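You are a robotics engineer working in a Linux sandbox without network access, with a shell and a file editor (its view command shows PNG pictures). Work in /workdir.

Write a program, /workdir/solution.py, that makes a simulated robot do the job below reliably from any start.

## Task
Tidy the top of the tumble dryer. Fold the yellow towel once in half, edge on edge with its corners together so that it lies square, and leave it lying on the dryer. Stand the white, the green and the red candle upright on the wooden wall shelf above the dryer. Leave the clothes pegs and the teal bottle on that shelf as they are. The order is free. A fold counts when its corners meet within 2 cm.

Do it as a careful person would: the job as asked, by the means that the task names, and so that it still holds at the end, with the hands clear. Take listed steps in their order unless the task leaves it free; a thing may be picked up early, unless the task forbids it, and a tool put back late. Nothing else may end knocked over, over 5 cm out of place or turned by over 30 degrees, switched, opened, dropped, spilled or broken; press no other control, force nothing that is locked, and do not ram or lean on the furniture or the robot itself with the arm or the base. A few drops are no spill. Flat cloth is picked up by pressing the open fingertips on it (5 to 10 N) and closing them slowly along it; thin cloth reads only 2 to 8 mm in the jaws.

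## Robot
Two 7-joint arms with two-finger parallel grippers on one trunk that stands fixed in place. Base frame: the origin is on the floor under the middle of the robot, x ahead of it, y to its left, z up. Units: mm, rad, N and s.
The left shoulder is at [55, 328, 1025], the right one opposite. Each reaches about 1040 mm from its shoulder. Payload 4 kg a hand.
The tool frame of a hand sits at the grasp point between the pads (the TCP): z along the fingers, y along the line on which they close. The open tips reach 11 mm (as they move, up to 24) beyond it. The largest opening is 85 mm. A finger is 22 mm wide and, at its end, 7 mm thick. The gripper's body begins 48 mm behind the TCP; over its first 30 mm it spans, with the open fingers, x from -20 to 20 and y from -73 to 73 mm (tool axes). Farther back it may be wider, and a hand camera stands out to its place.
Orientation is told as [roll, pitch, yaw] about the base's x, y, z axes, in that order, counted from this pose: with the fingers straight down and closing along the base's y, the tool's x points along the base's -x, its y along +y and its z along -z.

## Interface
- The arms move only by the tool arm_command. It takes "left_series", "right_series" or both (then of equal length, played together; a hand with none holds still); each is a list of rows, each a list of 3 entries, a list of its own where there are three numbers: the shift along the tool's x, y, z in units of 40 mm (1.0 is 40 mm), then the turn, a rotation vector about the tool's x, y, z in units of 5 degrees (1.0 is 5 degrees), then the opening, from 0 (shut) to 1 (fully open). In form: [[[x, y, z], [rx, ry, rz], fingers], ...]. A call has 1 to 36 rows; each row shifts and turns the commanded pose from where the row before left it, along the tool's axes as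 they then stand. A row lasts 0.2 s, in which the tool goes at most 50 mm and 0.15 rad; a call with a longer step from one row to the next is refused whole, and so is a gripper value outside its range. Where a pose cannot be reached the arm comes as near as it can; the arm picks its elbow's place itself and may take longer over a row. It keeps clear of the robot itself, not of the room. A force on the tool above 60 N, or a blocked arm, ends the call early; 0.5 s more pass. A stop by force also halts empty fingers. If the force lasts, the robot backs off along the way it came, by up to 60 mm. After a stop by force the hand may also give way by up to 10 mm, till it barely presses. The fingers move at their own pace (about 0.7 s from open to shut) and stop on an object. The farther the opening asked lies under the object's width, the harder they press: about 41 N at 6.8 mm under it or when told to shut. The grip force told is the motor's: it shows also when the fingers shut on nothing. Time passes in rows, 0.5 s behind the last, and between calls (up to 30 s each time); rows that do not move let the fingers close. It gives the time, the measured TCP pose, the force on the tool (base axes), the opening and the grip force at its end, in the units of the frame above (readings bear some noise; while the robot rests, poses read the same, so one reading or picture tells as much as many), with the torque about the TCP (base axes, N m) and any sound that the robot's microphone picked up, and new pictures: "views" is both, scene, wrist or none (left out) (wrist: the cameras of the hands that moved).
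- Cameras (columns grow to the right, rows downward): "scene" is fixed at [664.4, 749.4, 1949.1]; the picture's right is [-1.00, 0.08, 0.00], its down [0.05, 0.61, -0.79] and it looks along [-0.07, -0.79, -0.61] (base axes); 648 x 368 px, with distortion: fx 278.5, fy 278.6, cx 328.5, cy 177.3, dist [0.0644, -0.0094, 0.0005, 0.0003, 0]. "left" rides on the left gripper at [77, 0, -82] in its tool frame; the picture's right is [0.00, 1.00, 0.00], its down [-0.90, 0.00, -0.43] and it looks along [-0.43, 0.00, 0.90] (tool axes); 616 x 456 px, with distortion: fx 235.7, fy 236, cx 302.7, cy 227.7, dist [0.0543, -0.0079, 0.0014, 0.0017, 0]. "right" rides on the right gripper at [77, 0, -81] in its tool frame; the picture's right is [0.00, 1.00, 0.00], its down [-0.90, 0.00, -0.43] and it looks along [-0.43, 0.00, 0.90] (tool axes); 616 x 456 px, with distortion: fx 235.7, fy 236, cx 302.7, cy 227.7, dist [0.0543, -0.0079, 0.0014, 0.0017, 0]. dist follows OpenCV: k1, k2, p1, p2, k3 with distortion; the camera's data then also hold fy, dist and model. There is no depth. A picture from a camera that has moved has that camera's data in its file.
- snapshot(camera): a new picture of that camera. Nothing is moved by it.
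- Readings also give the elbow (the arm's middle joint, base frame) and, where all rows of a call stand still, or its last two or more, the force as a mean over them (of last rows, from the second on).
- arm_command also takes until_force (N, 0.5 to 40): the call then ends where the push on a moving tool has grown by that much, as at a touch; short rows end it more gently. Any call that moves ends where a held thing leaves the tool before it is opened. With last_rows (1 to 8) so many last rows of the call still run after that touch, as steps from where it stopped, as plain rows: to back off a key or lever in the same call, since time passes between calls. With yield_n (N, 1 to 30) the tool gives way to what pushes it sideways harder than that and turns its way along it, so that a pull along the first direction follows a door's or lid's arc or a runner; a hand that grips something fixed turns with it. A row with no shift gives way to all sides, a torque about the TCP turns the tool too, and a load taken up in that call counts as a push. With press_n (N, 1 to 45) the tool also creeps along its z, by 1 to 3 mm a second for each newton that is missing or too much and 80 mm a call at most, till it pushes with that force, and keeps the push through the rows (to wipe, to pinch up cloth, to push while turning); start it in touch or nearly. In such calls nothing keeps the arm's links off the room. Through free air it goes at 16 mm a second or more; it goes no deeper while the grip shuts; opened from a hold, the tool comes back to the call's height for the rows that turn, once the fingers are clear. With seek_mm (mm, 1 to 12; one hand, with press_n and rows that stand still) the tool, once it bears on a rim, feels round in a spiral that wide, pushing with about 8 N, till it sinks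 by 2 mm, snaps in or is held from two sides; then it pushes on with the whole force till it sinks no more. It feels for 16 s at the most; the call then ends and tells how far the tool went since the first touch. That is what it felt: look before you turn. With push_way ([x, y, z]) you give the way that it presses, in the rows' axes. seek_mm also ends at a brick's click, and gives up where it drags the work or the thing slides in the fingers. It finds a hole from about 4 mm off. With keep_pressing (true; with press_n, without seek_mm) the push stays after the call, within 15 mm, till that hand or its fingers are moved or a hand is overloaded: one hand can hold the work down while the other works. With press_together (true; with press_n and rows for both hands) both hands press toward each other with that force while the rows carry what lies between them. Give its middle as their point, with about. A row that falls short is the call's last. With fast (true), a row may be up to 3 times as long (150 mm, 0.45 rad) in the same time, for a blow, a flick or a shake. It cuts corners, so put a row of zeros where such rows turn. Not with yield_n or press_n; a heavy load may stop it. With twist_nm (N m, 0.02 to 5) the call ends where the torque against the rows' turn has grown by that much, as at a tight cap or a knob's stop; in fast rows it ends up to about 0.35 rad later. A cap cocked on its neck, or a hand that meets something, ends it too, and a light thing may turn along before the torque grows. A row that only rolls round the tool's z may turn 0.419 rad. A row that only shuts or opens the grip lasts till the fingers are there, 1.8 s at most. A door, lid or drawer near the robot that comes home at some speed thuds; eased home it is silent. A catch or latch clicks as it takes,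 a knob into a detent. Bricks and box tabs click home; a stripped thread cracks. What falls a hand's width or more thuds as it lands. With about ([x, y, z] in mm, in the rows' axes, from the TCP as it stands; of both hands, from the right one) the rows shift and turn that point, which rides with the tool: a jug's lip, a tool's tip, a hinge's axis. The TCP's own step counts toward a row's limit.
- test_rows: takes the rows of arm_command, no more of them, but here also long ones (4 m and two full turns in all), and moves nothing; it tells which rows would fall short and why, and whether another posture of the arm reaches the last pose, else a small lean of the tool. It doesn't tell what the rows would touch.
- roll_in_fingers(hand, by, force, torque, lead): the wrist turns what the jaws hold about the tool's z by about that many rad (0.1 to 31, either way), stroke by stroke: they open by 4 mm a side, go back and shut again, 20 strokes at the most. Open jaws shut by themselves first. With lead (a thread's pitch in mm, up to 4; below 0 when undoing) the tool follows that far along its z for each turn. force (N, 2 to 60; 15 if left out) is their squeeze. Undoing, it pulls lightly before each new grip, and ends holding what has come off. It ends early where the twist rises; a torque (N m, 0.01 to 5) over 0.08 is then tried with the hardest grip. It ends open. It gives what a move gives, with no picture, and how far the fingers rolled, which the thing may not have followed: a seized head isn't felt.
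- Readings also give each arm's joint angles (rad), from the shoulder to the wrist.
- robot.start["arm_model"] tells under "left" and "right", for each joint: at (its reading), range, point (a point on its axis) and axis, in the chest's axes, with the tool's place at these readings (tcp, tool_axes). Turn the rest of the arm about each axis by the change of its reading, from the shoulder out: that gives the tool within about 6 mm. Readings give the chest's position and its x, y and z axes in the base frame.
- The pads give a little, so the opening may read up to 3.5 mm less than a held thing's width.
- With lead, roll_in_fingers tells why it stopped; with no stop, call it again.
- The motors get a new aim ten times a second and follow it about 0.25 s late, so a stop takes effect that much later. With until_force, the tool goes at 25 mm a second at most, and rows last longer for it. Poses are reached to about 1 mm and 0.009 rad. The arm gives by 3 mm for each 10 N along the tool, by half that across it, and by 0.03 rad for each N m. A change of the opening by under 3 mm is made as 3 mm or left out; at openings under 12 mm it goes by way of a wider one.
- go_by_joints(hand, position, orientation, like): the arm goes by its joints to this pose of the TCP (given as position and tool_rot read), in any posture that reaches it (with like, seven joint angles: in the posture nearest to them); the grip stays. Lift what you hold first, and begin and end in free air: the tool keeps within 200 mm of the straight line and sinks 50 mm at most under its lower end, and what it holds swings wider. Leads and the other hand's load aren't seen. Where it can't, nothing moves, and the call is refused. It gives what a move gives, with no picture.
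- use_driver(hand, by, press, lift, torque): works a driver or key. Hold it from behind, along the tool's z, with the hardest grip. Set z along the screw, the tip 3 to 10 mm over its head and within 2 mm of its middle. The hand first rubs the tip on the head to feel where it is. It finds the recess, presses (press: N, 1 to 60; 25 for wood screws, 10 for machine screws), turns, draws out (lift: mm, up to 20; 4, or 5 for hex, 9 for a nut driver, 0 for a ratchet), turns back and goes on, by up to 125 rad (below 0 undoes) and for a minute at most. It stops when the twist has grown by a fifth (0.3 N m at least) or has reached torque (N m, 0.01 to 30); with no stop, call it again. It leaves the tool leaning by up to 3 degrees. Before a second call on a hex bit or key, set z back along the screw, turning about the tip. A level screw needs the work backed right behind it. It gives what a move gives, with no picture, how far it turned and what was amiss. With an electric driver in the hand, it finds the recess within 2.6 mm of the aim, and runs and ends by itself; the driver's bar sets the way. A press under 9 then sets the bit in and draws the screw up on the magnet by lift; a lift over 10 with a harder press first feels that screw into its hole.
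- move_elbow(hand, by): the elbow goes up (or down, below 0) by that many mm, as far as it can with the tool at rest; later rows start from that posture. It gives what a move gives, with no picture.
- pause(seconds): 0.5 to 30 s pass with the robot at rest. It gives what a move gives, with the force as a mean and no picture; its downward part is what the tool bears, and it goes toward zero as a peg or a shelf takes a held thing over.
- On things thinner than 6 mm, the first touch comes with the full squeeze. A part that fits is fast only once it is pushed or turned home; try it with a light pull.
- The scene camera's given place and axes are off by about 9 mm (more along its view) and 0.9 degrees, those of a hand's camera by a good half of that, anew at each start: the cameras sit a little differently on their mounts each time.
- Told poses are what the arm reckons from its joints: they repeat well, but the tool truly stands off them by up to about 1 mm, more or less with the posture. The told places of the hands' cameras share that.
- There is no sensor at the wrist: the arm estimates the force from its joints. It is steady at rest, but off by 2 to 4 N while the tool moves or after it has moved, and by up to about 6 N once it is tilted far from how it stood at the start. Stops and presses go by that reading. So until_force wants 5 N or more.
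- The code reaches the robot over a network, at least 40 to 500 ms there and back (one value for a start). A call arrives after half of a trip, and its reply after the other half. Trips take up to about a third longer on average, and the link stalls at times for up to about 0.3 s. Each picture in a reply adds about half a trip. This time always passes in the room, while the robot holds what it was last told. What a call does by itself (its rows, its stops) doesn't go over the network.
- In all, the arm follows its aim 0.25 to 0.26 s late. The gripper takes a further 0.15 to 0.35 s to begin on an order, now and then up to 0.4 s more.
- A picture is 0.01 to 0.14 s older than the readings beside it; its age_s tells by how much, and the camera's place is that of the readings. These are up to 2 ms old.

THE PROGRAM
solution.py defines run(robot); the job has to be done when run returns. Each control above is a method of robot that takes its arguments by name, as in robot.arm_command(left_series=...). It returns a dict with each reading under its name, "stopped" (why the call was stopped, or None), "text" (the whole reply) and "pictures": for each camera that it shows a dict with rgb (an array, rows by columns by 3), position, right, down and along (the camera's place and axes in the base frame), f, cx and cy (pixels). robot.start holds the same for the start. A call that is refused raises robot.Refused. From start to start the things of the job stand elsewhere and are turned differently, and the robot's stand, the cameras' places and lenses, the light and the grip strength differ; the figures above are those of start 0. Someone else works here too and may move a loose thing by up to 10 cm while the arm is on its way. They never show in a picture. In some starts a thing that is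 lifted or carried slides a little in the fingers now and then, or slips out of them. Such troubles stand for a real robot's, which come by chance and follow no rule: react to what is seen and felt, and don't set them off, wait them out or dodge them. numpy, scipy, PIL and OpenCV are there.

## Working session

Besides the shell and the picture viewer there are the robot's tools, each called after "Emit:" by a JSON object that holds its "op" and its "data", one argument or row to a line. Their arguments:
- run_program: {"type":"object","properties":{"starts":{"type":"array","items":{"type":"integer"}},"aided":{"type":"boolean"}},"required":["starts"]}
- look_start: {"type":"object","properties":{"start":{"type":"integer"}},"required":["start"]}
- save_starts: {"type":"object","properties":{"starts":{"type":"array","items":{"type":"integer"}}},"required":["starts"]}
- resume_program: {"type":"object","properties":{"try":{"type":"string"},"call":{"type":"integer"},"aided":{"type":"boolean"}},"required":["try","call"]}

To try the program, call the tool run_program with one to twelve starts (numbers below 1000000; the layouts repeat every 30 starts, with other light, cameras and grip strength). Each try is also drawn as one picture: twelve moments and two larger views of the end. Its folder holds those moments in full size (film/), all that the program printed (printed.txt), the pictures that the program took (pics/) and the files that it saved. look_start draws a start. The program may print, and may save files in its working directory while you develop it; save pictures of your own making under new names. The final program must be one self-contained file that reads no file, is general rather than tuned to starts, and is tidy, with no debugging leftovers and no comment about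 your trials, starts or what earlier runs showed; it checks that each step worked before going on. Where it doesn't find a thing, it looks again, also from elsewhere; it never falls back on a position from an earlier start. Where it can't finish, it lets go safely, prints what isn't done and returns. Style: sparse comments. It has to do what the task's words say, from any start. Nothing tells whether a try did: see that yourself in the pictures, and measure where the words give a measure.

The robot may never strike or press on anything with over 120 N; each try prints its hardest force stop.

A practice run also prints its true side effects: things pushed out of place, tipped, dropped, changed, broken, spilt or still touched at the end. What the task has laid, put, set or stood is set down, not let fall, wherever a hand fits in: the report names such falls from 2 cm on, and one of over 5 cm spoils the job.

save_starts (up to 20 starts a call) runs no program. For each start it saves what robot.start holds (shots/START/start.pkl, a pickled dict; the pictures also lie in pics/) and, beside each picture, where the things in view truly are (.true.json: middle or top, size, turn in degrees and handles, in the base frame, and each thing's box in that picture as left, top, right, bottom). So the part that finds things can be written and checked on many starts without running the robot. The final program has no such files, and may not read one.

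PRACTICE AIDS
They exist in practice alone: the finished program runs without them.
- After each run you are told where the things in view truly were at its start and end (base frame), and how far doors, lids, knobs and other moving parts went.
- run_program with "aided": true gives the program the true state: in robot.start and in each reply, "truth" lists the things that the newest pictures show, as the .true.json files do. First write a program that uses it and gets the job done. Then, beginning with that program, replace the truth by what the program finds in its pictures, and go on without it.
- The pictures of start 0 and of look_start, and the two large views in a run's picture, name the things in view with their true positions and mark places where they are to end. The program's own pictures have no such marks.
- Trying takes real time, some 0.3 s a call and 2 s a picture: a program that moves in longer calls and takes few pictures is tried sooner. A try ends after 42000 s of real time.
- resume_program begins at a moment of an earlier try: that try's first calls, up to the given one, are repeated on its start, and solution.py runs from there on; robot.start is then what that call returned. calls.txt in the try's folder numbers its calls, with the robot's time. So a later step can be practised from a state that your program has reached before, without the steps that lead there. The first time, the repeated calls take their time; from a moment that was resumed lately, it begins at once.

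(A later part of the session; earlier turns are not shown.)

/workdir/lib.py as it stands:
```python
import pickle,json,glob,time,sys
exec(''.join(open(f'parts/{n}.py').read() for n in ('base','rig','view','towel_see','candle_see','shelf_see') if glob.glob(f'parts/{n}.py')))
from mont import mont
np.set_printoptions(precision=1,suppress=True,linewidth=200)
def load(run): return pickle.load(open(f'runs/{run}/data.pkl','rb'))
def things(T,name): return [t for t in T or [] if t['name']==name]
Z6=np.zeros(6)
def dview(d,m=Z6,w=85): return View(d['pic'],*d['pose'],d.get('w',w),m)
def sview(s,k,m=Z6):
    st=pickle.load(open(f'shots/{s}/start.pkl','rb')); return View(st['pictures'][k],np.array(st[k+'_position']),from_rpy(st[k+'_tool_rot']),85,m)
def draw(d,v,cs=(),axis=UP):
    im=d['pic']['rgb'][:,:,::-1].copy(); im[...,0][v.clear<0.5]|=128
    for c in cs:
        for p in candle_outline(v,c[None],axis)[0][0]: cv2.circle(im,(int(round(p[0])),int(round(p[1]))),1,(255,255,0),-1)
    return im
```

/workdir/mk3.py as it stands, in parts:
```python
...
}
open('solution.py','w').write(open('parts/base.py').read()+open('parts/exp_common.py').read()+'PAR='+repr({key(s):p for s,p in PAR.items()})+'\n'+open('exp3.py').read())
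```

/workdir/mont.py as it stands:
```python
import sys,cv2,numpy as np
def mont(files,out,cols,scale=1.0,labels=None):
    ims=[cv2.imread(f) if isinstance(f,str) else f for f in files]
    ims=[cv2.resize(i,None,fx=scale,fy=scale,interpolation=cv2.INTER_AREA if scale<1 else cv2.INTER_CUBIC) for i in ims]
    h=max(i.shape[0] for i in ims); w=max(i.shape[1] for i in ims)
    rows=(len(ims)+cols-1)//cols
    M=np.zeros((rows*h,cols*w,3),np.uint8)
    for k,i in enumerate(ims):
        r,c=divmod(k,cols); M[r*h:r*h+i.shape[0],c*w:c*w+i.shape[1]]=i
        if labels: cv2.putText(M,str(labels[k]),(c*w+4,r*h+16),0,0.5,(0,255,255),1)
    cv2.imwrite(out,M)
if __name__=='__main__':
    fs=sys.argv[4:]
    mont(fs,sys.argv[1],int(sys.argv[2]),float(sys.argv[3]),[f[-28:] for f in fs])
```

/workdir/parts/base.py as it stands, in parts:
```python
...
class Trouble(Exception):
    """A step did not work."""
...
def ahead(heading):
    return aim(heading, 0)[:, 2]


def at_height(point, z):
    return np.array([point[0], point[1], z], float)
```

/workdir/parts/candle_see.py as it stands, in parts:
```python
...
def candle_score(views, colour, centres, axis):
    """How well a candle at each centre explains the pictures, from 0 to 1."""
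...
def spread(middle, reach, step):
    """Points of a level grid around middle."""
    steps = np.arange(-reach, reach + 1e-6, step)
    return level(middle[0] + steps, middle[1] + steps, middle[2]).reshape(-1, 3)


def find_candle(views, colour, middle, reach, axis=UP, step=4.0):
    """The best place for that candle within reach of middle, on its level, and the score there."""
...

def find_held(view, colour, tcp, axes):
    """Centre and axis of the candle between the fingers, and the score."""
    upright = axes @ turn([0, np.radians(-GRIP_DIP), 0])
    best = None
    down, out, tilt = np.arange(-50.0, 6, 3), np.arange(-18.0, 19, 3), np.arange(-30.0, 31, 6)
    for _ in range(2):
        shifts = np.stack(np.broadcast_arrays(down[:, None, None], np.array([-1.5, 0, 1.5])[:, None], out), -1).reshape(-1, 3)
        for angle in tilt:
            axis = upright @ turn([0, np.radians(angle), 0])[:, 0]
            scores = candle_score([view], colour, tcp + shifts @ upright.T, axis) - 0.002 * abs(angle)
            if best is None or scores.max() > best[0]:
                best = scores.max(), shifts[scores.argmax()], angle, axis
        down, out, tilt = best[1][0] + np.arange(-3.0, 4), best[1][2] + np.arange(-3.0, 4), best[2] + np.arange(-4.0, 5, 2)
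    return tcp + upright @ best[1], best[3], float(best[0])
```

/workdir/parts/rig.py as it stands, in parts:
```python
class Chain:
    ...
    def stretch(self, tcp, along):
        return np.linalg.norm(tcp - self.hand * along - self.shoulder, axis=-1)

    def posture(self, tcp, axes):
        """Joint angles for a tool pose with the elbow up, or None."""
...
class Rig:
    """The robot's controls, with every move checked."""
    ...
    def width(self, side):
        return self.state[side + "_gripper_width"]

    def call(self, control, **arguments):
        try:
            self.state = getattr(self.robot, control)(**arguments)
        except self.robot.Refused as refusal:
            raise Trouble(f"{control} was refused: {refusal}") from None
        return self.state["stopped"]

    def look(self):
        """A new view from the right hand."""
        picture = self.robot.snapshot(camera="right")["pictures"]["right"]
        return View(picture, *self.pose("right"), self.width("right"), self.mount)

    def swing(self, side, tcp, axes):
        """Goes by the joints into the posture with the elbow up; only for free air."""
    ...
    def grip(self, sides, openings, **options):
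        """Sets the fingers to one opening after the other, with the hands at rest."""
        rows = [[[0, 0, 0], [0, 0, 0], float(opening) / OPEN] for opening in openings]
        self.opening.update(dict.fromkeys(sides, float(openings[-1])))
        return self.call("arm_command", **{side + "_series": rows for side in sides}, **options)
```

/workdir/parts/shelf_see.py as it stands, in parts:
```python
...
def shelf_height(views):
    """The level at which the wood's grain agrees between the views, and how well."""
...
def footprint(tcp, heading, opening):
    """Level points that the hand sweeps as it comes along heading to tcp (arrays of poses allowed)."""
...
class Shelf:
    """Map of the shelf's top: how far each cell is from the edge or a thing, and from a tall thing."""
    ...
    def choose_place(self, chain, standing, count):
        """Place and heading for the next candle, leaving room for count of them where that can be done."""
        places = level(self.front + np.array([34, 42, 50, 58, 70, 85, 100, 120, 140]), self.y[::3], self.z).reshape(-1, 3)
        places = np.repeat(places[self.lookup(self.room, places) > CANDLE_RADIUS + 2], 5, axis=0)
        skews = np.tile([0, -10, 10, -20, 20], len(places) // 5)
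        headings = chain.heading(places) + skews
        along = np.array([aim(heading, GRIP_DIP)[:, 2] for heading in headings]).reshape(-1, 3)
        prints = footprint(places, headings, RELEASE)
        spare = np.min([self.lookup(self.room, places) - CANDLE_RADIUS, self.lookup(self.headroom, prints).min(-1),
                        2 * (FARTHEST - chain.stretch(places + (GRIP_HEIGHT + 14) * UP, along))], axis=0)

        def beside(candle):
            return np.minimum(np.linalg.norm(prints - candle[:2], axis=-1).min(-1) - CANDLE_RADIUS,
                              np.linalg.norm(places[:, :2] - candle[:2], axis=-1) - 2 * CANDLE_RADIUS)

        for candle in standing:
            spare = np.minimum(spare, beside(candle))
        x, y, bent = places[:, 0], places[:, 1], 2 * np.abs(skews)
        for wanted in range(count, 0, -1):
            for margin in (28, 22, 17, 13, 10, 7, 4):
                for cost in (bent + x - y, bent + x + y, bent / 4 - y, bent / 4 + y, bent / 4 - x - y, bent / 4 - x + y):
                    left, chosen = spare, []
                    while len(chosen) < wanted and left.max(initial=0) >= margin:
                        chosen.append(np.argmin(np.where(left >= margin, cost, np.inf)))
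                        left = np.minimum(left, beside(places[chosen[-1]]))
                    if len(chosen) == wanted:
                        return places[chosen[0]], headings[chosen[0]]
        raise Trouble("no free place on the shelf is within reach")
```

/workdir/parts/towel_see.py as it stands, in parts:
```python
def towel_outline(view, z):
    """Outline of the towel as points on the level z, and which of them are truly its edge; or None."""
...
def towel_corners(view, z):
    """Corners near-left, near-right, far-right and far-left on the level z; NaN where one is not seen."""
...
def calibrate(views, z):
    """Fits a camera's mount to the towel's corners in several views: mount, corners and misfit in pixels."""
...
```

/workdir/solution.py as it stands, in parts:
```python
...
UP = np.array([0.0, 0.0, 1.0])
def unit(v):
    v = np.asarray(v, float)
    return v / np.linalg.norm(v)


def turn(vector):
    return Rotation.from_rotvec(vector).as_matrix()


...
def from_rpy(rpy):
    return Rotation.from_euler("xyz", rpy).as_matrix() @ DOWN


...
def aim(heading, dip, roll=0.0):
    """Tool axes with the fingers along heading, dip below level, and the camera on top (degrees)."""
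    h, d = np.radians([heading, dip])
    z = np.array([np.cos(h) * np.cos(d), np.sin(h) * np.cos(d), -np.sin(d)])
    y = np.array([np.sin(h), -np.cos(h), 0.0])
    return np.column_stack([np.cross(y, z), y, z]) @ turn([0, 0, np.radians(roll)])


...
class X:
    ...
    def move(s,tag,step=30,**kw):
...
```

View /workdir/v/a.png

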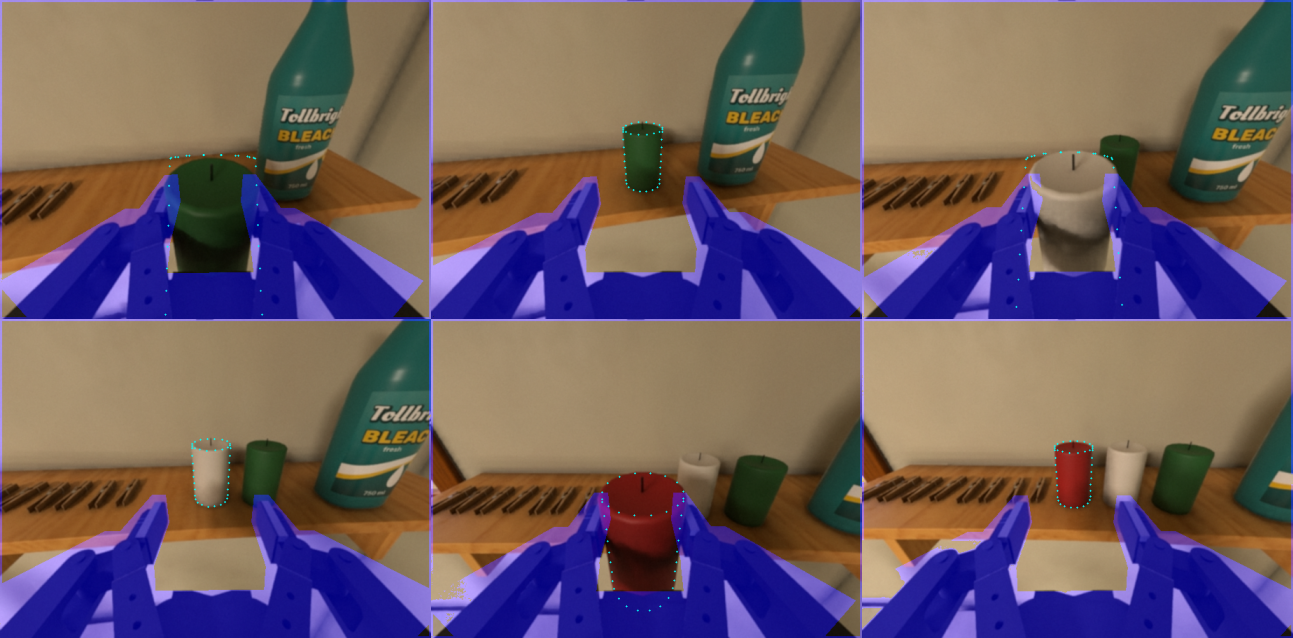

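```bash
cd /workdir && python - <<'E'
s=open('parts/candle_see.py').read()
s=s[:s.index('def find_held')]+'''def find_held(view, colour, tcp):
    """How far the candle's foot is under the TCP, and the score."""
    hangs = np.arange(GRIP_HEIGHT - 6, CANDLE_HEIGHT + 8)
    centres = np.array([spread(tcp + (CANDLE_HEIGHT / 2 - hang) * UP, 3, 1.5) for hang in hangs])
    scores = candle_score([view], colour, centres.reshape(-1, 3), UP).reshape(len(hangs), -1).max(1)
    return hangs[scores.argmax()], float(scores.max())
'''
open('parts/candle_see.py','w').write(s)
s=open('parts/shelf_see.py').read()
s=s.replace("(28, 22, 17, 13, 10, 7, 4)","(20, 16, 13, 10, 7, 4)")
open('parts/shelf_see.py','w').write(s)
E
cat > parts/job.py <<'E'


class Job:
    def __init__(self, robot):
        self.rig = Rig(robot)
        self.arm = self.rig.chain["right"]
        self.home = {side: self.rig.pose(side)[0] for side in SIDES}
        self.table = DRYER_HEIGHT
        self.middle = None
        self.shelf = None
        self.standing = {}
        self.folded = False

    # Looking

    def lookouts(self):
        """Poses of the right hand that overlook the dryer."""
        return [(self.middle + [-50, 0, 280], aim(5, 55)), (self.middle + [-10, 160, 235], aim(15, 45)),
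                (self.middle + [10, -160, 235], aim(5, 45))]

    def look_from(self, pose):
        self.rig.move(right=[pose])
        return self.rig.look()

    def find_dryer(self):
        """Finds the towel, and calibrates the camera and the dryer's height on its corners."""
        rig = self.rig
        rig.swing("left", self.home["left"], aim(0, 85))
        poses = [(np.array([520.0, y, self.table + 290]), aim(heading, 55)) for y, heading in ((-170, 8), (-400, -8), (50, 25))]
        rig.swing("right", *poses[0])
        for pose in poses + poses:
            outline = towel_outline(self.look_from(pose), self.table + CLOTH)
            if outline is None:
                continue
            self.middle = at_height((outline[0].min(0) + outline[0].max(0)) / 2, self.table)
            views = [self.look_from(pose) for pose in self.lookouts()]
            for roll, side in ((-90, -10), (0, -20), (90, -30)):
                tcp = self.middle + ([-60, side, 240] if roll else [-110, side, 250])
                rig.swing("right", tcp, aim(0, 85, roll))
                views.append(rig.look())
            rig.swing("right", *self.lookouts()[0])
            fit = calibrate(views, self.table + CLOTH)
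            if fit and fit[2] < 0.8:
                rig.mount, self.table = fit[0], fit[1][0, 2] - CLOTH
                self.middle = fit[1].mean(0) - CLOTH * UP
                return
        raise Trouble("the towel was not found")

    def map_shelf(self):
        """Looks at the shelf from high up, close to the robot."""
        for height in (535, 500, 570):
            views = []
            for heading in (22, 0, -22):
                tcp = self.arm.shoulder + 490 * ahead(heading) + height * UP
                views.append(self.look_from((tcp, aim(heading / 2, 18))))
            self.rig.move(right=[self.lookouts()[2]])
            z, agreement = shelf_height(views)
            if agreement > 0.4:
                self.shelf = Shelf(views, z)
                return
        raise Trouble("the shelf was not found")

    def survey_candles(self, colours):
        """Centres of those of these candles that stand on the dryer."""
        views = [self.look_from(pose) for pose in self.lookouts()[::-1]]
        found = {}
        for colour in colours:
            centre, score = find_candle(views, colour, self.middle + [40, 0, CANDLE_HEIGHT / 2], 340)
            log("survey", colour, centre, score)
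            if score > (0.48 if colour == "white" else 0.3):
                found[colour] = centre
        return found

    # Candles

    def hub(self, heading):
        return at_height(self.arm.shoulder + 585 * ahead(heading), self.table + 240), aim(heading, GRIP_DIP)

    def grasp_heading(self, centre, others):
        """The heading that reaches a candle with the most room beside the others, and that room."""
        tcp = at_height(centre, self.table + GRIP_HEIGHT)
        options = []
        for skew in range(-60, 61, 6):
            heading = self.arm.heading(tcp) + skew
            axes = aim(heading, GRIP_DIP)
            if any(self.arm.posture(p, axes) is None for p in (tcp, tcp - 45 * ahead(heading) + 90 * UP, tcp + 125 * UP)):
                continue
            swept = footprint(tcp, heading, OPEN)
            room = min([np.linalg.norm(swept - other[:2], axis=1).min() - CANDLE_RADIUS for other in others] + [25])
            options.append((room - abs(skew) / 5, heading))
        return max(options, default=(-np.inf, None))

    def pick(self, colour, centre, heading):
        """Takes a standing candle from the side; False where it is no longer there."""
        rig, axes = self.rig, aim(heading, GRIP_DIP)
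        rig.swing("right", *self.hub(self.arm.heading(centre)))
        tcp = at_height(centre, self.table + GRIP_HEIGHT)
        seen, score = find_candle([self.look_from((tcp - 45 * ahead(heading) + 90 * UP, axes))], colour, centre, 14, step=2.0)
        log("hover", colour, seen - centre, score)
        if score < 0.3 or np.linalg.norm(seen - centre) > 10:
            return False
        tcp = at_height(seen, tcp[2])
        if rig.move(step=5, until_force=9, right=[(tcp - 25 * ahead(heading) + 20 * UP, axes), (tcp, axes)]):
            return False
        centre, score = find_candle([rig.look()], colour, seen, 14, step=2.0)
        log("in", colour, centre - seen, score)
        if score < 0.25 or np.linalg.norm(centre - seen) > 9:
            return False
        rig.grip(["right"], [62, 0, 0])
        if not self.holds_candle():
            return False
        rig.move(step=15, right=[(tcp + 20 * UP, axes)])
        rig.move(step=25, right=[(tcp + 125 * UP, axes)])
        return self.holds_candle()

    def holds_candle(self):
        return self.rig.opening["right"] == 0 and abs(self.rig.width("right") - 2 * CANDLE_RADIUS) < 7

    def set_down(self, place, axes, hang):
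        """Lowers the held candle until it bears on what is under it, lets go and draws back."""
        rig = self.rig
        rig.move(step=25, right=[(place + (hang + 14) * UP, axes)])
        if not rig.move(step=2, until_force=7, right=[(place + (GRIP_HEIGHT - 14) * UP, axes)]):
            raise Trouble("the candle did not touch down")
        tcp = rig.pose("right")[0]
        log("set", tcp - place, hang, rig.state["right_contact_force"])
        rig.grip(["right"], [RELEASE, RELEASE])
        rig.move(step=20, right=[(tcp - 60 * axes[:, 2], axes)])

    def shelve(self, colour, place, heading):
        """Carries the held candle up in front of the shelf, stands it at place and checks it."""
        rig, axes = self.rig, aim(heading, GRIP_DIP)
        entry = place - (place[0] - self.shelf.front + 75) / ahead(heading)[0] * ahead(heading) + (GRIP_HEIGHT + 45) * UP
        first, last = self.arm.heading(rig.pose("right")[0]), self.arm.heading(entry)
        turning = np.linspace(first, last, 2 + int(abs(last - first) / 15))[1:]
        rig.move(step=35, right=[self.hub(h) for h in turning] + [(entry - 90 * UP, aim(last, GRIP_DIP)), (entry, axes)])
        if not self.holds_candle():
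            raise Trouble(f"the {colour} candle slipped out")
        hang, score = find_held(rig.look(), colour, rig.pose("right")[0])
        log("held", colour, hang, score)
        hang = max(hang, GRIP_HEIGHT) if score > 0.25 else GRIP_HEIGHT + 20
        self.set_down(place, axes, hang)
        self.standing[colour] = None
        centre, score = find_candle([self.look_from((entry, axes))], colour, place + CANDLE_HEIGHT / 2 * UP, 20, step=2.0)
        log("stands", colour, centre - place, score)
        self.standing[colour] = centre if score > 0.35 else place

    def withdraw(self):
        """Brings the open right hand back over the dryer from wherever it is."""
        rig = self.rig
        tcp, axes = rig.pose("right")
        if rig.opening["right"] == 0:
            rig.grip(["right"], [RELEASE, RELEASE])
        if tcp[2] > self.table + 330:
            back = max(tcp[0] - self.shelf.front + 70, 0) / axes[0, 2]
            rig.move(right=[(tcp - back * axes[:, 2], axes)])
            rig.opening["right"] = OPEN
            rig.move(right=[self.lookouts()[2]])
        else:
            rig.move(step=25, right=[(at_height(tcp, max(tcp[2], self.table + 200)), axes)])
            rig.opening["right"] = OPEN
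            rig.move(right=[self.hub(self.arm.heading(tcp))])
            rig.swing("right", *self.lookouts()[2])

    def shelve_candles(self):
        self.map_shelf()
        for _ in range(10):
            wanted = [colour for colour in COLOURS if colour not in self.standing]
            if not wanted:
                return
            found = self.survey_candles(wanted)
            grasps = {colour: self.grasp_heading(centre, [c for c in found.values() if c is not centre])
                      for colour, centre in found.items()}
            colour = max(grasps, key=lambda c: grasps[c][0] - found[c][0] / 100, default=None)
            if colour is None or grasps[colour][1] is None:
                raise Trouble("no candle to take was seen")
            place, heading = self.shelf.choose_place(self.arm, list(self.standing.values()), len(wanted))
            log("plan", colour, grasps[colour], place, heading)
            try:
                if self.pick(colour, found[colour], grasps[colour][1]):
                    self.shelve(colour, place, heading)
                else:
                    print("Missed the", colour)
            except Trouble as trouble:
                print(f"With the {colour} candle: {trouble}")
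            self.withdraw()

    # Towel

    def survey_towel(self):
        sightings = []
        for pose in [(self.middle + [-70, -10, 270], aim(0, 65)), (self.middle + [-110, 50, 250], aim(0, 80)),
                     (self.middle + [-110, -70, 250], aim(0, 80))] + self.lookouts():
            sightings.append(towel_corners(self.look_from(pose), self.table + CLOTH))
            if (~np.isnan(sightings)).sum(0).min() >= 2:
                return np.nanmedian(sightings, 0)
        raise Trouble("the towel's corners were not seen")

    def cloth_pose(self, side, tip, heading, dip):
        """Pose with the shut fingertips at tip, closing along heading; leaning outward as far as the reach needs."""
        chain, sign = self.rig.chain[side], 1 if side == "left" else -1
        options = [aim(heading, dip, 90 * sign) @ turn([0, np.radians(lean), 0]) for lean in (0, -3, -6, -9, -12, -16, -20, -25, -30)]
        axes = next((a for a in options if chain.stretch(tip - SHUT_TIP * a[:, 2], a[:, 2]) < FARTHEST - 10), options[-1])
        return tip - SHUT_TIP * axes[:, 2], axes

    def fold_towel(self):
        rig = self.rig
        corners = self.survey_towel()
        log("towel", corners)
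        near_left, near_right, far_right, far_left = corners - CLOTH * UP
        left, right = (near_left + far_left) / 2, (near_right + far_right) / 2
        way = unit(unit(far_left + far_right - near_left - near_right) + unit(np.cross(left - right, UP)))
        across, half = np.cross(UP, way), np.linalg.norm(left - right) / 2 - 22
        heading = np.degrees(np.arctan2(way[1], way[0]))
        pinches = {side: (left + right) / 2 + 4 * way + sign * half * across for side, sign in zip(SIDES, (1, -1))}

        def poses(side, path):
            return [self.cloth_pose(side, pinches[side] + shift * way + height * UP, heading, dip) for shift, height, dip, _ in path]

        def follow(*path):
            rig.move(step=45, counts=[leg[3] for leg in path], **{side: poses(side, path) for side in SIDES})

        for side in SIDES[::-1]:
            rig.swing(side, *poses(side, [(0, 130, 90, 1)])[0])
        rig.opening.update(dict.fromkeys(SIDES, 58.0))
        follow((0, 50, 90, 3))
        log("again", towel_corners(rig.look(), self.table + CLOTH) - corners)
        follow((0, 4, 90, 4))
        rig.grip(SIDES, [58] * 6, press_n=7)
        rig.grip(SIDES, [*np.linspace(58, 0, 8)[1:], 0, 0], press_n=7)
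        log("pinch", [rig.width(side) for side in SIDES], [rig.pose(side)[0] - pinches[side] for side in SIDES])
        follow((0, 40, 90, 3))
        rig.look()
        follow((30, 135, 80, 5), (60, 185, 70, 3), (200, 185, 50, 6))
        rig.call("pause", seconds=1.0)
        rig.look()
        follow((190, 160, 50, 2), (130, 150, 55, 3), (70, 140, 58, 3), (20, 125, 60, 3), (-40, 70, 65, 4), (-90, 14, 70, 5))
        rig.grip(SIDES, [21, 21])
        rig.move(counts=[4, 3], **{side: [(tcp - 40 * axes[:, 2], axes), (tcp - 40 * axes[:, 2] + 130 * UP, axes)]
                                   for side in SIDES for tcp, axes in [rig.pose(side)]})
        rig.opening.update(dict.fromkeys(SIDES, OPEN))
        rig.move(left=[(self.home["left"], aim(0, 85, 60))], right=[(self.middle + [-30, -60, 230], aim(0, 85, -90))])
        rig.look()
        self.look_from((self.middle + [-70, -10, 200], aim(0, 65)))
        self.look_from((self.middle + [60, 0, 160], aim(0, 100)))
        self.folded = True


def run(robot):
    job = Job(robot)
    for step in (job.find_dryer, job.shelve_candles, job.fold_towel):
        try:
            step()
        except Trouble as trouble:
            print(f"{step.__name__}: {trouble}")
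E
cat > parts/debug.py <<'E'


import builtins, pickle, time, sys, traceback
np.set_printoptions(precision=1, suppress=True, linewidth=220)
_LOG = open("log.txt", "w")
_DATA = []
def _fmt(a): return round(float(a), 2) if isinstance(a, (float, np.floating)) else a
def log(*a): builtins.print(*map(_fmt, a), file=_LOG, flush=True)
def print(*a): log("PRINT", *a); builtins.print(*a)
def _truth(r):
    out = []
    for t in r.get("truth") or []:
        if t["name"] == "pillar candle": out.append((*[int(v) for v in t["centre"]], t["tilt"]))
        if t["name"] == "face towel": out.append([[int(v) for v in c] for c in t["own_corners"]] + [t["top_z"]])
    return out
class _Proxy:
    def __init__(s, r): s.r = r; s.start = r.start; s.Refused = r.Refused; s.last = r.start; s.n = 0
    def __getattr__(s, name):
        def f(**kw):
            s.n += 1
            who = ">".join(fr.name for fr in traceback.extract_stack()[:-1] if fr.name in vars(Job))
            try: r = getattr(s.r, name)(**kw)
            except s.Refused as e: log("#", s.n, who, name, "REFUSED", e); raise
            if name == "snapshot":
                k = kw["camera"]
                _DATA.append(dict(n=s.n, tag=who, cam=k, pic=r["pictures"][k], truth=r.get("truth"), w=s.last[k + "_gripper_width"],
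                                  pose=(np.array(s.last[k + "_position"]), from_rpy(s.last[k + "_tool_rot"]))))
                log("#", s.n, who, "PIC", len(_DATA) - 1, _truth(r))
            else:
                s.last = r
                ks = [k for k in SIDES if k + "_series" in kw or kw.get("hand") == k] or SIDES
                log("#", s.n, who, name[:5], r["time_s"], *[(r[k + "_position"], r[k + "_gripper_width"], r[k + "_contact_force"], np.round(r[k + "_joint angles"], 1).tolist()) for k in ks], r["stopped"] or "", _truth(r) if "fold" in who or r["stopped"] else "")
            return r
        return f
_run = run
def run(robot):
    t0 = time.time()
    try: _run(_Proxy(robot))
    except Exception: log(traceback.format_exc()); builtins.print(traceback.format_exc()[-400:])
    finally: pickle.dump(dict(start={k: v for k, v in robot.start.items()}, data=_DATA), open("data.pkl", "wb")); log("real", time.time() - t0)
E
cat > build.py <<'E'
import sys,re
s=''.join(open(f'parts/{n}.py').read() for n in ('base','rig','view','towel_see','candle_see','shelf_see','job'))
if len(sys.argv)>1 and sys.argv[1]=='final': s=re.sub(r'^ *log\(.*\n','',s,flags=re.M)
else: s+=open('parts/debug.py').read()
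compile(s,'solution.py','exec'); open('solution.py','w').write(s); print(len(s.splitlines()),'lines')
E
python build.py
cat > t6.py <<'E'
from lib import *
exec(open('parts/job.py').read())
class R: pass
for s in (0,1,3,13):
    r=R(); r.start=pickle.load(open(f'shots/{s}/start.pkl','rb')); j=Job(r)
    T=[t for k in ('left','right') for t in json.load(open(f'shots/{s}/pics/000_{k}.true.json'))['things'] if t['name']=='face towel'][0]
    j.middle=at_height(T['centre'],850); m=j.middle
    P=j.lookouts()+[(m+([-60,sd,240] if ro else [-110,sd,250]),aim(0,85,ro)) for ro,sd in((-90,-10),(0,-20),(90,-30))]+[(j.arm.shoulder+490*ahead(h)+z*UP,aim(h/2,18)) for h in (22,0,-22) for z in (535,570)]+[(m+[-70,-10,270],aim(0,65)),(m+[-110,50,250],aim(0,80)),(m+[-110,-70,250],aim(0,80)),(m+[60,0,160],aim(0,100))]
    print(s,[(int(j.arm.stretch(p,a[:,2])),j.arm.posture(p,a) is not None) for p,a in P])
    for side,sg in (('left',1),('right',-1)):
        o=[]
        for dx,h,d in((0,130,90),(0,4,90),(30,135,80),(60,185,70),(200,185,50),(70,140,58),(-90,14,70)):
            p,a=j.cloth_pose(side,m+[dx,sg*150,h],0,d); o.append((int(j.rig.chain[side].stretch(p,a[:,2])),int(np.degrees(np.arcsin(a[1,2]))),j.rig.chain[side].posture(p,a) is not None))
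        print('  ',side,o)
    print(j.rig.chain['left'].posture(j.home['left'],aim(0,85)))
t=time.time()
for c in ((601,179),(626,-366),(630,-380),(888,-111),(773,200),(809,-507),(540,-350)): print(c,j.grasp_heading(np.array([*c,894.]),[]),j.arm.heading(np.array(c)))
print(time.time()-t)
E
python t6.py
```

```text
818 lines
0 [(509, True), (531, True), (407, True), (606, True), (575, True), (598, True), (664, True), (697, True), (660, True), (693, True), (664, True), (697, True), (537, True), (590, True), (537, True), (721, True)]
   left [(625, 0, True), (577, 0, True), (603, 0, True), (601, 0, True), (603, 0, True), (523, 0, True), (412, 0, True)]
   right [(583, 0, True), (532, 0, True), (559, 0, True), (557, 0, True), (559, 0, True), (473, 0, True), (345, 0, True)]
[-0.  -0.1  0.   1.7 -0.   1.5  0. ]
1 [(481, True), (456, True), (454, True), (593, True), (561, True), (591, True), (664, True), (697, True), (660, True), (693, True), (664, True), (697, True), (511, True), (549, True), (538, True), (722, False)]
   left [(858, 29, False), (831, 29, False), (845, 29, False), (845, 29, False), (864, 29, False), (675, 0, True), (584, 0, True)]
   right [(623, 0, True), (576, 0, True), (599, 0, True), (595, 0, True), (600, 0, True), (512, 0, True), (385, 0, True)]
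[-0.  -0.1  0.   1.7 -0.   1.5  0. ]
3 [(500, True), (500, True), (438, True), (609, True), (576, True), (604, True), (664, True), (697, True), (660, True), (693, True), (664, True), (697, True), (530, True), (576, True), (545, True), (736, False)]
   left [(709, 0, True), (667, 0, True), (687, 0, True), (684, 0, True), (688, 0, True), (613, 0, True), (511, 0, True)]
   right [(616, 0, True), (568, 0, True), (592, 0, True), (588, 0, True), (593, 0, True), (503, 0, True), (373, 0, True)]
[-0.  -0.1  0.   1.7 -0.   1.5  0. ]
13 [(457, True), (444, True), (406, True), (561, True), (532, True), (558, True), (664, True), (697, True), (660, True), (693, True), (664, True), (697, True), (487, True), (528, True), (505, True), (682, True)]
   left [(698, 0, True), (656, 0, True), (679, 0, True), (677, 0, True), (679, 0, True), (609, 0, True), (517, 0, True)]
   right [(574, 0, True), (522, 0, True), (550, 0, True), (548, 0, True), (550, 0, True), (462, 0, True), (331, 0, True)]
[-0.  -0.1  0.   1.7 -0.   1.5  0. ]
(601, 179) (25.0, np.float64(42.89057173942353)) 42.89057173942353
(626, -366) (20.2, np.float64(20.223215828405593)) -3.7767841715944086
(630, -380) (20.2, np.float64(18.863066289010217)) -5.1369337109897835
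(888, -111) (25.0, np.float64(14.618914210978799)) 14.618914210978799
(773, 200) (25.0, np.float64(36.34159804701357)) 36.34159804701357
(809, -507) (25.0, np.float64(-13.331536075618674)) -13.331536075618674
(540, -350) (17.8, np.float64(33.43869285187769)) -2.561307148122307
0.38654375076293945
```

```bash
cd /workdir && sed -i 's/for lean in (0, -3, -6, -9, -12, -16, -20, -25, -30)/for lean in (0, 3, 6, 9, 12, 16, 20, 25, 30)/; s/self.middle + \[60, 0, 160\], aim(0, 100)/self.middle + [0, 0, 150], aim(0, 90)/' parts/job.py && python build.py && python t6.py | grep left
```

```text
818 lines
   left [(625, 0, True), (577, 0, True), (603, 0, True), (601, 0, True), (603, 0, True), (523, 0, True), (412, 0, True)]
   left [(708, -16, True), (703, -6, True), (701, -12, True), (709, -9, True), (706, -12, True), (675, 0, True), (584, 0, True)]
   left [(709, 0, True), (667, 0, True), (687, 0, True), (684, 0, True), (688, 0, True), (613, 0, True), (511, 0, True)]
   left [(698, 0, True), (656, 0, True), (679, 0, True), (677, 0, True), (679, 0, True), (609, 0, True), (517, 0, True)]
```

Emit:
{"op": "run_program", "data": {
  "starts": [0,1,12,27],
  "aided": true
}}

```text
start 0: the program ran to its end; ended at 258 s after 125 calls; force stops 0; side effects: none; picture: runs/011_start0/film.png
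truly, at the start (base frame, mm): face towel middle [550.0, -71.0, 853.0], its own corners [[376.0, 109.0, 853.0], [374.0, -235.0, 853.0], [715.0, -243.0, 853.0], [717.0, 100.0, 853.0]], 100% lying open; tumble dryer top top [585.0, -70.0, 850.0], turned -90.0 degrees; pillar candle middle [662.0, 170.0, 894.0], turned 3.0 degrees; laundry shelf top [800.0, -290.0, 1450.0], turned -90.0 degrees; pillar candle middle [745.0, -310.0, 894.0], turned 77.0 degrees; pillar candle middle [780.0, -23.0, 894.0], turned -134.0 degrees; tumble dryer start button middle [294.0, -325.0, 760.0], slid to -0.0 (shut 0.0, open 2.0); tumble dryer power button middle [294.0, -220.0, 760.0], slid to -0.0 (shut 0.0, open 2.0); tumble dryer water tank middle [368.0, 118.0, 768.0], slid to 0.0 (shut 0.0, open 200.0)
truly, at the end (base frame, mm): face towel middle [527.0, -71.0, 856.0], its own corners [[609.0, 107.0, 853.0], [595.0, -236.0, 853.0], [599.0, -246.0, 859.0], [612.0, 96.0, 858.0]], 54% lying open; tumble dryer top top [585.0, -70.0, 850.0], turned -90.0 degrees; pillar candle middle [748.0, -241.0, 1494.0], turned -28.0 degrees; laundry shelf top [800.0, -290.0, 1450.0], turned -90.0 degrees; pillar candle middle [747.0, -337.0, 1494.0], turned 74.0 degrees; pillar candle middle [744.0, -445.0, 1494.0], turned -166.0 degrees; tumble dryer program dial middle [286.0, -65.0, 776.0], turned to -0.0 degrees (shut 0.0, open 315.0); tumble dryer water tank middle [368.0, 118.0, 768.0], slid to 0.0 (shut 0.0, open 200.0)
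truly, parts that move: tumble dryer start button slides from 0 (shut) to 2 (open) mm: -0 at the start, -0 to -0 on the way, -0 at the end; tumble dryer power button slides from 0 (shut) to 2 (open) mm: -0 at the start, -0 to -0 on the way, -0 at the end; tumble dryer water tank slides from 0 (shut) to 200 (open) mm: 0 at the start, 0 to 0 on the way, 0 at the end; tumble dryer program dial turns from 0 (shut) to 315 (open) degrees: -0 at the start, -0 to -0 on the way, -0 at the end

start 1: the program ran to its end; ended at 323 s after 143 calls; force stops 0; side effects: none; picture: runs/011_start1/film.png
truly, at the start (base frame, mm): face towel middle [600.0, -271.0, 853.0], its own corners [[426.0, -91.0, 853.0], [424.0, -435.0, 853.0], [765.0, -443.0, 853.0], [767.0, -100.0, 853.0]], 100% lying open; tumble dryer top top [635.0, -270.0, 850.0], turned -90.0 degrees; pillar candle middle [849.0, -69.0, 894.0], turned 167.0 degrees; laundry shelf top [850.0, -490.0, 1450.0], turned -90.0 degrees; pillar candle middle [809.0, -507.0, 894.0], turned -167.0 degrees; pillar candle middle [816.0, -261.0, 894.0], turned 154.0 degrees; tumble dryer program dial middle [336.0, -265.0, 776.0], turned to -0.0 degrees (shut 0.0, open 315.0); tumble dryer power button middle [344.0, -420.0, 760.0], slid to -0.0 (shut 0.0, open 2.0); tumble dryer start button middle [344.0, -525.0, 760.0], slid to -0.0 (shut 0.0, open 2.0); tumble dryer water tank middle [418.0, -82.0, 768.0], slid to 0.0 (shut 0.0, open 200.0)
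truly, at the end (base frame, mm): face towel middle [576.0, -271.0, 856.0], its own corners [[653.0, -93.0, 853.0], [647.0, -434.0, 853.0], [648.0, -447.0, 859.0], [663.0, -104.0, 857.0]], 55% lying open; tumble dryer top top [635.0, -270.0, 850.0], turned -90.0 degrees; pillar candle middle [767.0, -673.0, 1494.0], turned 128.0 degrees; laundry shelf top [850.0, -490.0, 1450.0], turned -90.0 degrees; pillar candle middle [774.0, -431.0, 1494.0], turned -161.0 degrees; pillar candle middle [787.0, -558.0, 1494.0], turned 136.0 degrees; tumble dryer program dial middle [336.0, -265.0, 776.0], turned to -0.0 degrees (shut 0.0, open 315.0); tumble dryer water tank middle [418.0, -82.0, 768.0], slid to 0.0 (shut 0.0, open 200.0)
truly, parts that move: tumble dryer program dial turns from 0 (shut) to 315 (open) degrees: -0 at the start, -0 to -0 on the way, -0 at the end; tumble dryer power button slides from 0 (shut) to 2 (open) mm: -0 at the start, -0 to -0 on the way, -0 at the end; tumble dryer start button slides from 0 (shut) to 2 (open) mm: -0 at the start, -0 to -0 on the way, -0 at the end; tumble dryer water tank slides from 0 (shut) to 200 (open) mm: 0 at the start, 0 to 0 on the way, 0 at the end
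With the white candle: stopped in row 5 (right hand): the held thing left the tool; the commanded pose is now the measured one

start 12: the program ran to its end; ended at 456 s after 213 calls; force stops 0; side effects: none; picture: runs/011_start12/film.png
truly, at the start (base frame, mm): face towel middle [550.0, -121.0, 853.0], its own corners [[376.0, 59.0, 853.0], [374.0, -285.0, 853.0], [715.0, -293.0, 853.0], [717.0, 50.0, 853.0]], 100% lying open; tumble dryer top top [585.0, -120.0, 850.0], turned -90.0 degrees; pillar candle middle [762.0, -145.0, 894.0], turned 0.0 degrees; laundry shelf top [800.0, -340.0, 1450.0], turned -90.0 degrees; pillar candle middle [840.0, -88.0, 894.0], turned -52.0 degrees; pillar candle middle [844.0, -374.0, 894.0], turned 84.0 degrees; tumble dryer start button middle [294.0, -375.0, 760.0], slid to -0.0 (shut 0.0, open 2.0); tumble dryer power button middle [294.0, -270.0, 760.0], slid to -0.0 (shut 0.0, open 2.0); tumble dryer program dial middle [286.0, -115.0, 776.0], turned to -0.0 degrees (shut 0.0, open 315.0); tumble dryer water tank middle [368.0, 68.0, 768.0], slid to 0.0 (shut 0.0, open 200.0)
truly, at the end (base frame, mm): face towel middle [527.0, -119.0, 856.0], its own corners [[605.0, 58.0, 853.0], [603.0, -284.0, 853.0], [607.0, -289.0, 859.0], [600.0, 54.0, 859.0]], 53% lying open; tumble dryer top top [585.0, -120.0, 850.0], turned -90.0 degrees; pillar candle middle [746.0, -298.0, 1494.0], turned -12.0 degrees; laundry shelf top [800.0, -340.0, 1450.0], turned -90.0 degrees; pillar candle middle [747.0, -556.0, 1494.0], turned -87.0 degrees; pillar candle middle [844.0, -374.0, 894.0], turned 84.0 degrees; tumble dryer program dial middle [286.0, -115.0, 776.0], turned to -0.0 degrees (shut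 0.0, open 315.0); tumble dryer water tank middle [368.0, 68.0, 768.0], slid to 0.0 (shut 0.0, open 200.0)
truly, parts that move: tumble dryer start button slides from 0 (shut) to 2 (open) mm: -0 at the start, -0 to -0 on the way, -0 at the end; tumble dryer power button slides from 0 (shut) to 2 (open) mm: -0 at the start, -0 to -0 on the way, -0 at the end; tumble dryer program dial turns from 0 (shut) to 315 (open) degrees: -0 at the start, -0 to -0 on the way, -0 at the end; tumble dryer water tank slides from 0 (shut) to 200 (open) mm: 0 at the start, 0 to 0 on the way, 0 at the end
Missed the red
Missed the red
Missed the red
Missed the red
Missed the red
Missed the red
Missed the red
Missed the red

start 27: the program ran to its end; ended at 245 s after 125 calls; force stops 0; side effects: none; picture: runs/011_start27/film.png
truly, at the start (base frame, mm): face towel middle [550.0, -121.0, 853.0], its own corners [[376.0, 59.0, 853.0], [374.0, -285.0, 853.0], [715.0, -293.0, 853.0], [717.0, 50.0, 853.0]], 100% lying open; tumble dryer top top [585.0, -120.0, 850.0], turned -90.0 degrees; pillar candle middle [750.0, 125.0, 894.0], turned -141.0 degrees; laundry shelf top [800.0, -340.0, 1450.0], turned -90.0 degrees; pillar candle middle [640.0, -344.0, 894.0], turned -135.0 degrees; pillar candle middle [829.0, -329.0, 894.0], turned -71.0 degrees; tumble dryer program dial middle [286.0, -115.0, 776.0], turned to -0.0 degrees (shut 0.0, open 315.0); tumble dryer water tank middle [368.0, 68.0, 768.0], slid to 0.0 (shut 0.0, open 200.0)
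truly, at the end (base frame, mm): face towel middle [525.0, -120.0, 856.0], its own corners [[606.0, 56.0, 853.0], [597.0, -287.0, 853.0], [602.0, -292.0, 859.0], [603.0, 51.0, 859.0]], 54% lying open; tumble dryer top top [585.0, -120.0, 850.0], turned -90.0 degrees; pillar candle middle [752.0, -298.0, 1494.0], turned -171.0 degrees; pillar candle middle [749.0, -406.0, 1494.0], turned -163.0 degrees; pillar candle middle [753.0, -527.0, 1494.0], turned -86.0 degrees; tumble dryer program dial middle [286.0, -115.0, 776.0], turned to -0.0 degrees (shut 0.0, open 315.0); tumble dryer water tank middle [368.0, 68.0, 768.0], slid to 0.0 (shut 0.0, open 200.0)
truly, parts that move: tumble dryer program dial turns from 0 (shut) to 315 (open) degrees: -0 at the start, -0 to -0 on the way, -0 at the end; tumble dryer water tank slides from 0 (shut) to 200 (open) mm: 0 at the start, 0 to 0 on the way, 0 at the end
```

```bash
cd /workdir; for s in 0 1 27; do echo == $s; grep -v '^#' runs/011_start$s/log.txt | cut -c1-200; done; echo == 12;  grep -v '^#' runs/011_start12/log.txt | cut -c1-200 | head -34; grep -n -B4 -A6 "left the tool" runs/011_start1/log.txt | cut -c1-330 | head -20
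```

```text
== 0
survey red [778.4 -24.7 893.2] 0.7
survey green [ 742.4 -310.   893.2] 0.7
survey white [661.7 167.3 893.2] 0.62
plan white (25.0, np.float64(39.24504565588287)) [ 746.  -244.  1449.2] 6.96
hover white [-0.3 -1.3  0. ] 0.65
in white [ 1.3 -1.3  0. ] 0.4
held white 59.0 0.51
set [-0.4  0.5 56.8] 59.0 [3.8, 0.4, 0.2]
stands white [ 2.   2.  44.5] 0.72
survey red [777.7 -24.7 893.2] 0.7
survey green [ 743.1 -310.7  893.2] 0.69
plan green (25.0, np.float64(1.4681489834586101)) [ 746.  -340.  1449.2] -0.97
hover green [ 0.3 -2.   0. ] 0.61
in green [3.3 0.3 0. ] 0.46
held green 59.0 0.53
set [-0.5 -0.1 54.3] 59.0 [4.2, 0.0, 1.3]
stands green [ 1.   2.3 44.5] 0.6
survey red [780.4 -24.7 893.2] 0.7
plan red (25.0, np.float64(22.71299171012467)) [ 746.  -448.  1449.2] -9.83
hover red [0.7 0.  0. ] 0.59
in red [1.7 0.  0. ] 0.34
held red 60.0 0.26
set [-0.7 -0.2 55.1] 60.0 [3.4, 0.0, 0.8]
stands red [-1.7  2.3 44.5] 0.59
towel [[ 376.1  109.   852.7]
 [ 371.7 -234.   852.7]
 [ 715.5 -244.5  852.7]
 [ 717.7   99.6  852.7]]
again [[ nan  nan  nan]
 [-0.3 -2.   0. ]
 [ 0.1 -2.5  0. ]
 [ nan  nan  nan]]
pinch [6.7, 7.7] [array([ 0.3, -1. , 29. ]), array([ 0.5,  0.1, 28.3])]
real 541.83
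== 1
survey red [ 812.7 -259.9  896. ] 0.73
survey green [ 805.4 -503.9  896. ] 0.69
survey white [844.7 -69.9 896. ] 0.62
plan green (25.0, np.float64(-13.170627033750037)) [ 772.  -430.  1450.9] -8.08
hover green [ 2.7 -2.3  0. ] 0.59
in green [ 1.7 -0.7  0. ] 0.43
held green 59.0 0.55
set [-1.1  0.2 55.9] 59.0 [0.1, -4.3, -1.3]
stands green [-0.3  0.7 44.5] 0.61
survey red [ 813.4 -259.9  896. ] 0.73
survey white [845.4 -69.2 896. ] 0.63
plan red (25.0, np.float64(5.146805470766298)) [ 784.  -556.  1450.9] -17.35
hover red [1.3 0.  0. ] 0.66
in red [ 1.7 -0.7  0. ] 0.45
held red 68.0 0.18
set [ 0.  -0.1 73.2] 76.0 [0.0, -5.4, 1.6]
stands red [ 1.   0.3 44.5] 0.62
survey white [844.7 -69.9 896. ] 0.62
plan white (25.0, np.float64(18.107775992809433)) [ 764.  -670.  1450.9] -25.73
hover white [1.3 1.7 0. ] 0.61
in white [-2.3  0.   0. ] 0.42
PRINT With the white candle: stopped in row 5 (right hand): the held thing left the tool; the commanded pose is now the measured one
survey white [844.7 -67.9 896. ] 0.62
plan white (25.0, np.float64(18.23871593708543)) [ 764.  -670.  1450.9] -25.73
hover white [1.7 0.7 0. ] 0.59
in white [1.7 0.3 0. ] 0.41
held white 65.0 0.44
set [-0.9 -0.5 63.8] 65.0 [-1.0, -4.1, 0.2]
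stands white [ 0.7  0.  44.5] 0.75
towel [[ 425.3  -90.1  855.5]
 [ 421.8 -432.9  855.5]
 [ 763.5 -442.5  855.5]
 [ 766.1  -99.5  855.5]]
again [[ nan  nan  nan]
 [ 0.5 -0.1  0. ]
 [ 2.  -0.5  0. ]
 [ nan  nan  nan]]
pinch [6.8, 7.5] [array([ 1. ,  0.7, 25.5]), array([ 0.5,  0.6, 26.9])]
real 651.82
== 27
survey red [ 825.1 -328.8  896.4] 0.71
survey green [ 637.1 -343.5  896.4] 0.7
survey white [746.4 121.9 896.4] 0.65
plan white (25.0, np.float64(33.062903637532436)) [ 752.  -298.  1449.9] 2.5
hover white [2. 3. 0.] 0.6
in white [-4.7  0.   0. ] 0.33
held white 61.0 0.47
set [-1.1  0.4 59.1] 61.0 [-1.1, -2.5, 0.9]
stands white [-1.7  0.  44.5] 0.73
survey red [ 825.1 -328.8  896.4] 0.7
survey green [ 637.1 -342.8  896.4] 0.7
plan green (20.2, np.float64(22.584667279407)) [ 752.  -406.  1449.9] -6.35
hover green [ 3.3 -0.3  0. ] 0.52
in green [-0.7 -0.7  0. ] 0.42
held green 62.0 0.41
set [-0.5  0.3 58.5] 62.0 [0.0, -2.1, 0.7]
stands green [-5.   1.  44.5] 0.55
survey red [ 825.1 -328.8  896.4] 0.71
plan red (25.0, np.float64(-0.02891370068573579)) [ 752.  -526.  1449.9] -15.82
hover red [2.7 1.  0. ] 0.53
in red [ 1.3 -0.7  0. ] 0.37
held red 64.0 0.26
set [-2.2  0.7 59.3] 64.0 [0.9, -2.9, 4.0]
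stands red [-0.7 -0.7 44.5] 0.62
towel [[ 375.2   57.4  855.9]
 [ 371.7 -284.6  855.9]
 [ 713.5 -293.   855.9]
 [ 714.9   48.5  855.9]]
again [[ nan  nan  nan]
 [ 0.7  0.6  0. ]
 [ 0.4 -0.4  0. ]
 [ nan  nan  nan]]
pinch [5.5, 5.5] [array([-0.4, -2. , 25.8]), array([ 0.2,  0.5, 25.4])]
real 494.63
== 12
survey red [ 843.5 -374.9  894.5] 0.68
survey green [837.5 -88.2 894.5] 0.48
survey white [ 762.2 -145.5  894.5] 0.63
plan white (25.0, np.float64(14.474015968368638)) [ 744.  -298.  1450.3] 2.5
hover white [-2.  -0.3  0. ] 0.66
in white [-2.3  1.   0. ] 0.53
held white 60.0 0.58
set [-1.1 -0.7 56.3] 60.0 [-1.2, -0.7, 3.6]
stands white [ 1.7 -1.7 44.5] 0.71
survey red [ 843.5 -374.9  894.5] 0.68
survey green [838.2 -88.9 894.5] 0.64
plan green (25.0, np.float64(16.98445061587941)) [ 744.  -556.  1450.3] -18.3
hover green [-1.3 -0.7  0. ] 0.53
in green [3.3 1.  0. ] 0.34
held green 59.0 0.42
set [-0.4  1.1 54.9] 59.0 [-3.0, -0.7, 3.1]
stands green [ 1.7 -0.3 44.5] 0.53
survey red [ 843.5 -375.5  894.5] 0.67
plan red (25.0, np.float64(-3.4419886797557564)) [ 744.  -688.  1450.3] -27.58
hover red [-1.7  1.   0. ] 0.61
in red [1.7 0.  0. ] 0.2
PRINT Missed the red
survey red [ 843.5 -374.9  894.5] 0.68
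plan red (25.0, np.float64(-3.3937239613223302)) [ 744.  -688.  1450.3] -27.58
hover red [-0.7  0.   0. ] 0.59
in red [0.7 0.  0. ] 0.19
PRINT Missed the red
survey red [ 843.5 -374.2  894.5] 0.66
plan red (25.0, np.float64(-3.3454544203871284)) [ 744.  -688.  1450.3] -27.58
hover red [-2.3 -0.3  0. ] 0.61
in red [2. 0. 0.] 0.19
PRINT Missed the red
survey red [ 843.5 -374.9  894.5] 0.69
plan red (25.0, np.float64(-3.3937239613223302)) [ 744.  -688.  1450.3] -27.58
103-# 83 shelve_candles>pick PIC 28 [[[426, -91, 853], [424, -435, 853], [765, -443, 853], [767, -100, 853], 854.0], (849, -69, 894, 0), (774, -431, 1494, 0), (787, -558, 1494, 0)]
104-in white [-2.3  0.   0. ] 0.42
105-# 84 shelve_candles>pick arm_c 191.3 ([844.9, -69.0, 907.6], 53.3, [-0.8, -4.6, 2.6], [0.3, 1.1, -0.0, 1.6, 0.0, -1.1, 0.0])  
106-# 85 shelve_candles>pick arm_c 192.5 ([846.5, -67.9, 927.1], 53.3, [-0.9, -4.8, -3.5], [0.3, 1.1, -0.0, 1.6, 0.0, -1.0, 0.0])  
107:# 86 shelve_candles>pick arm_c 194.2 ([846.0, -67.3, 1023.9], 30.7, [0.0, -4.0, 0.2], [0.3, 0.9, -0.0, 1.6, -0.0, -0.9, 0.0]) stopped in row 5 (right hand): the held thing left the tool; the commanded pose is now the measured one [[[426, -91, 853], [424, -435, 853], [765, -443, 853], [767, -100, 853], 854.0], (849, -67, 894,
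108:PRINT With the white candle: stopped in row 5 (right hand): the held thing left the tool; the commanded pose is now the measured one
109-# 87 shelve_candles>withdraw arm_c 196.6 ([845.9, -67.2, 1024.2], 69.9, [-0.7, -4.0, -0.5], [0.3, 0.9, -0.0, 1.6, -0.0, -0.9, 0.0])  
110-# 88 shelve_candles>withdraw arm_c 197.8 ([846.1, -67.1, 1051.4], 69.9, [-0.6, -5.4, 0.4], [0.3, 0.8, -0.0, 1.6, -0.0, -0.8, 0.0])  
111-# 89 shelve_candles>withdraw arm_c 200.0 ([610.4, -145.3, 1091.7], 85.3, [0.9, -2.8, -0.5], [0.3, 0.4, -0.0, 2.4, -0.0, -1.2, 0.0])  
112-# 90 shelve_candles>withdraw go_by 205.8 ([604.2, -426.2, 1086.6], 85.3, [1.1, -4.3, -1.7], [-0.6, 0.2, -0.3, 1.9, -0.5, 0.4, 0.8])  
113-# 91 shelve_candles>survey_candles>look_from arm_c 206.8 ([603.7, -425.5, 1086.2], 85.3, [0.7, -3.4, -0.6], [-0.6, 0.2, -0.4, 1.9, -0.6, 0.4, 0.9])  
114-# 92 shelve_candles>survey_candles>look_from PIC 29 [[[426, -91, 853], [424, -435, 853], [765, -443, 853], [767, -100, 853], 854.0], (849, -67, 894, 0), (774, -431, 1494, 0), (787, -558, 1494, 0)]
```

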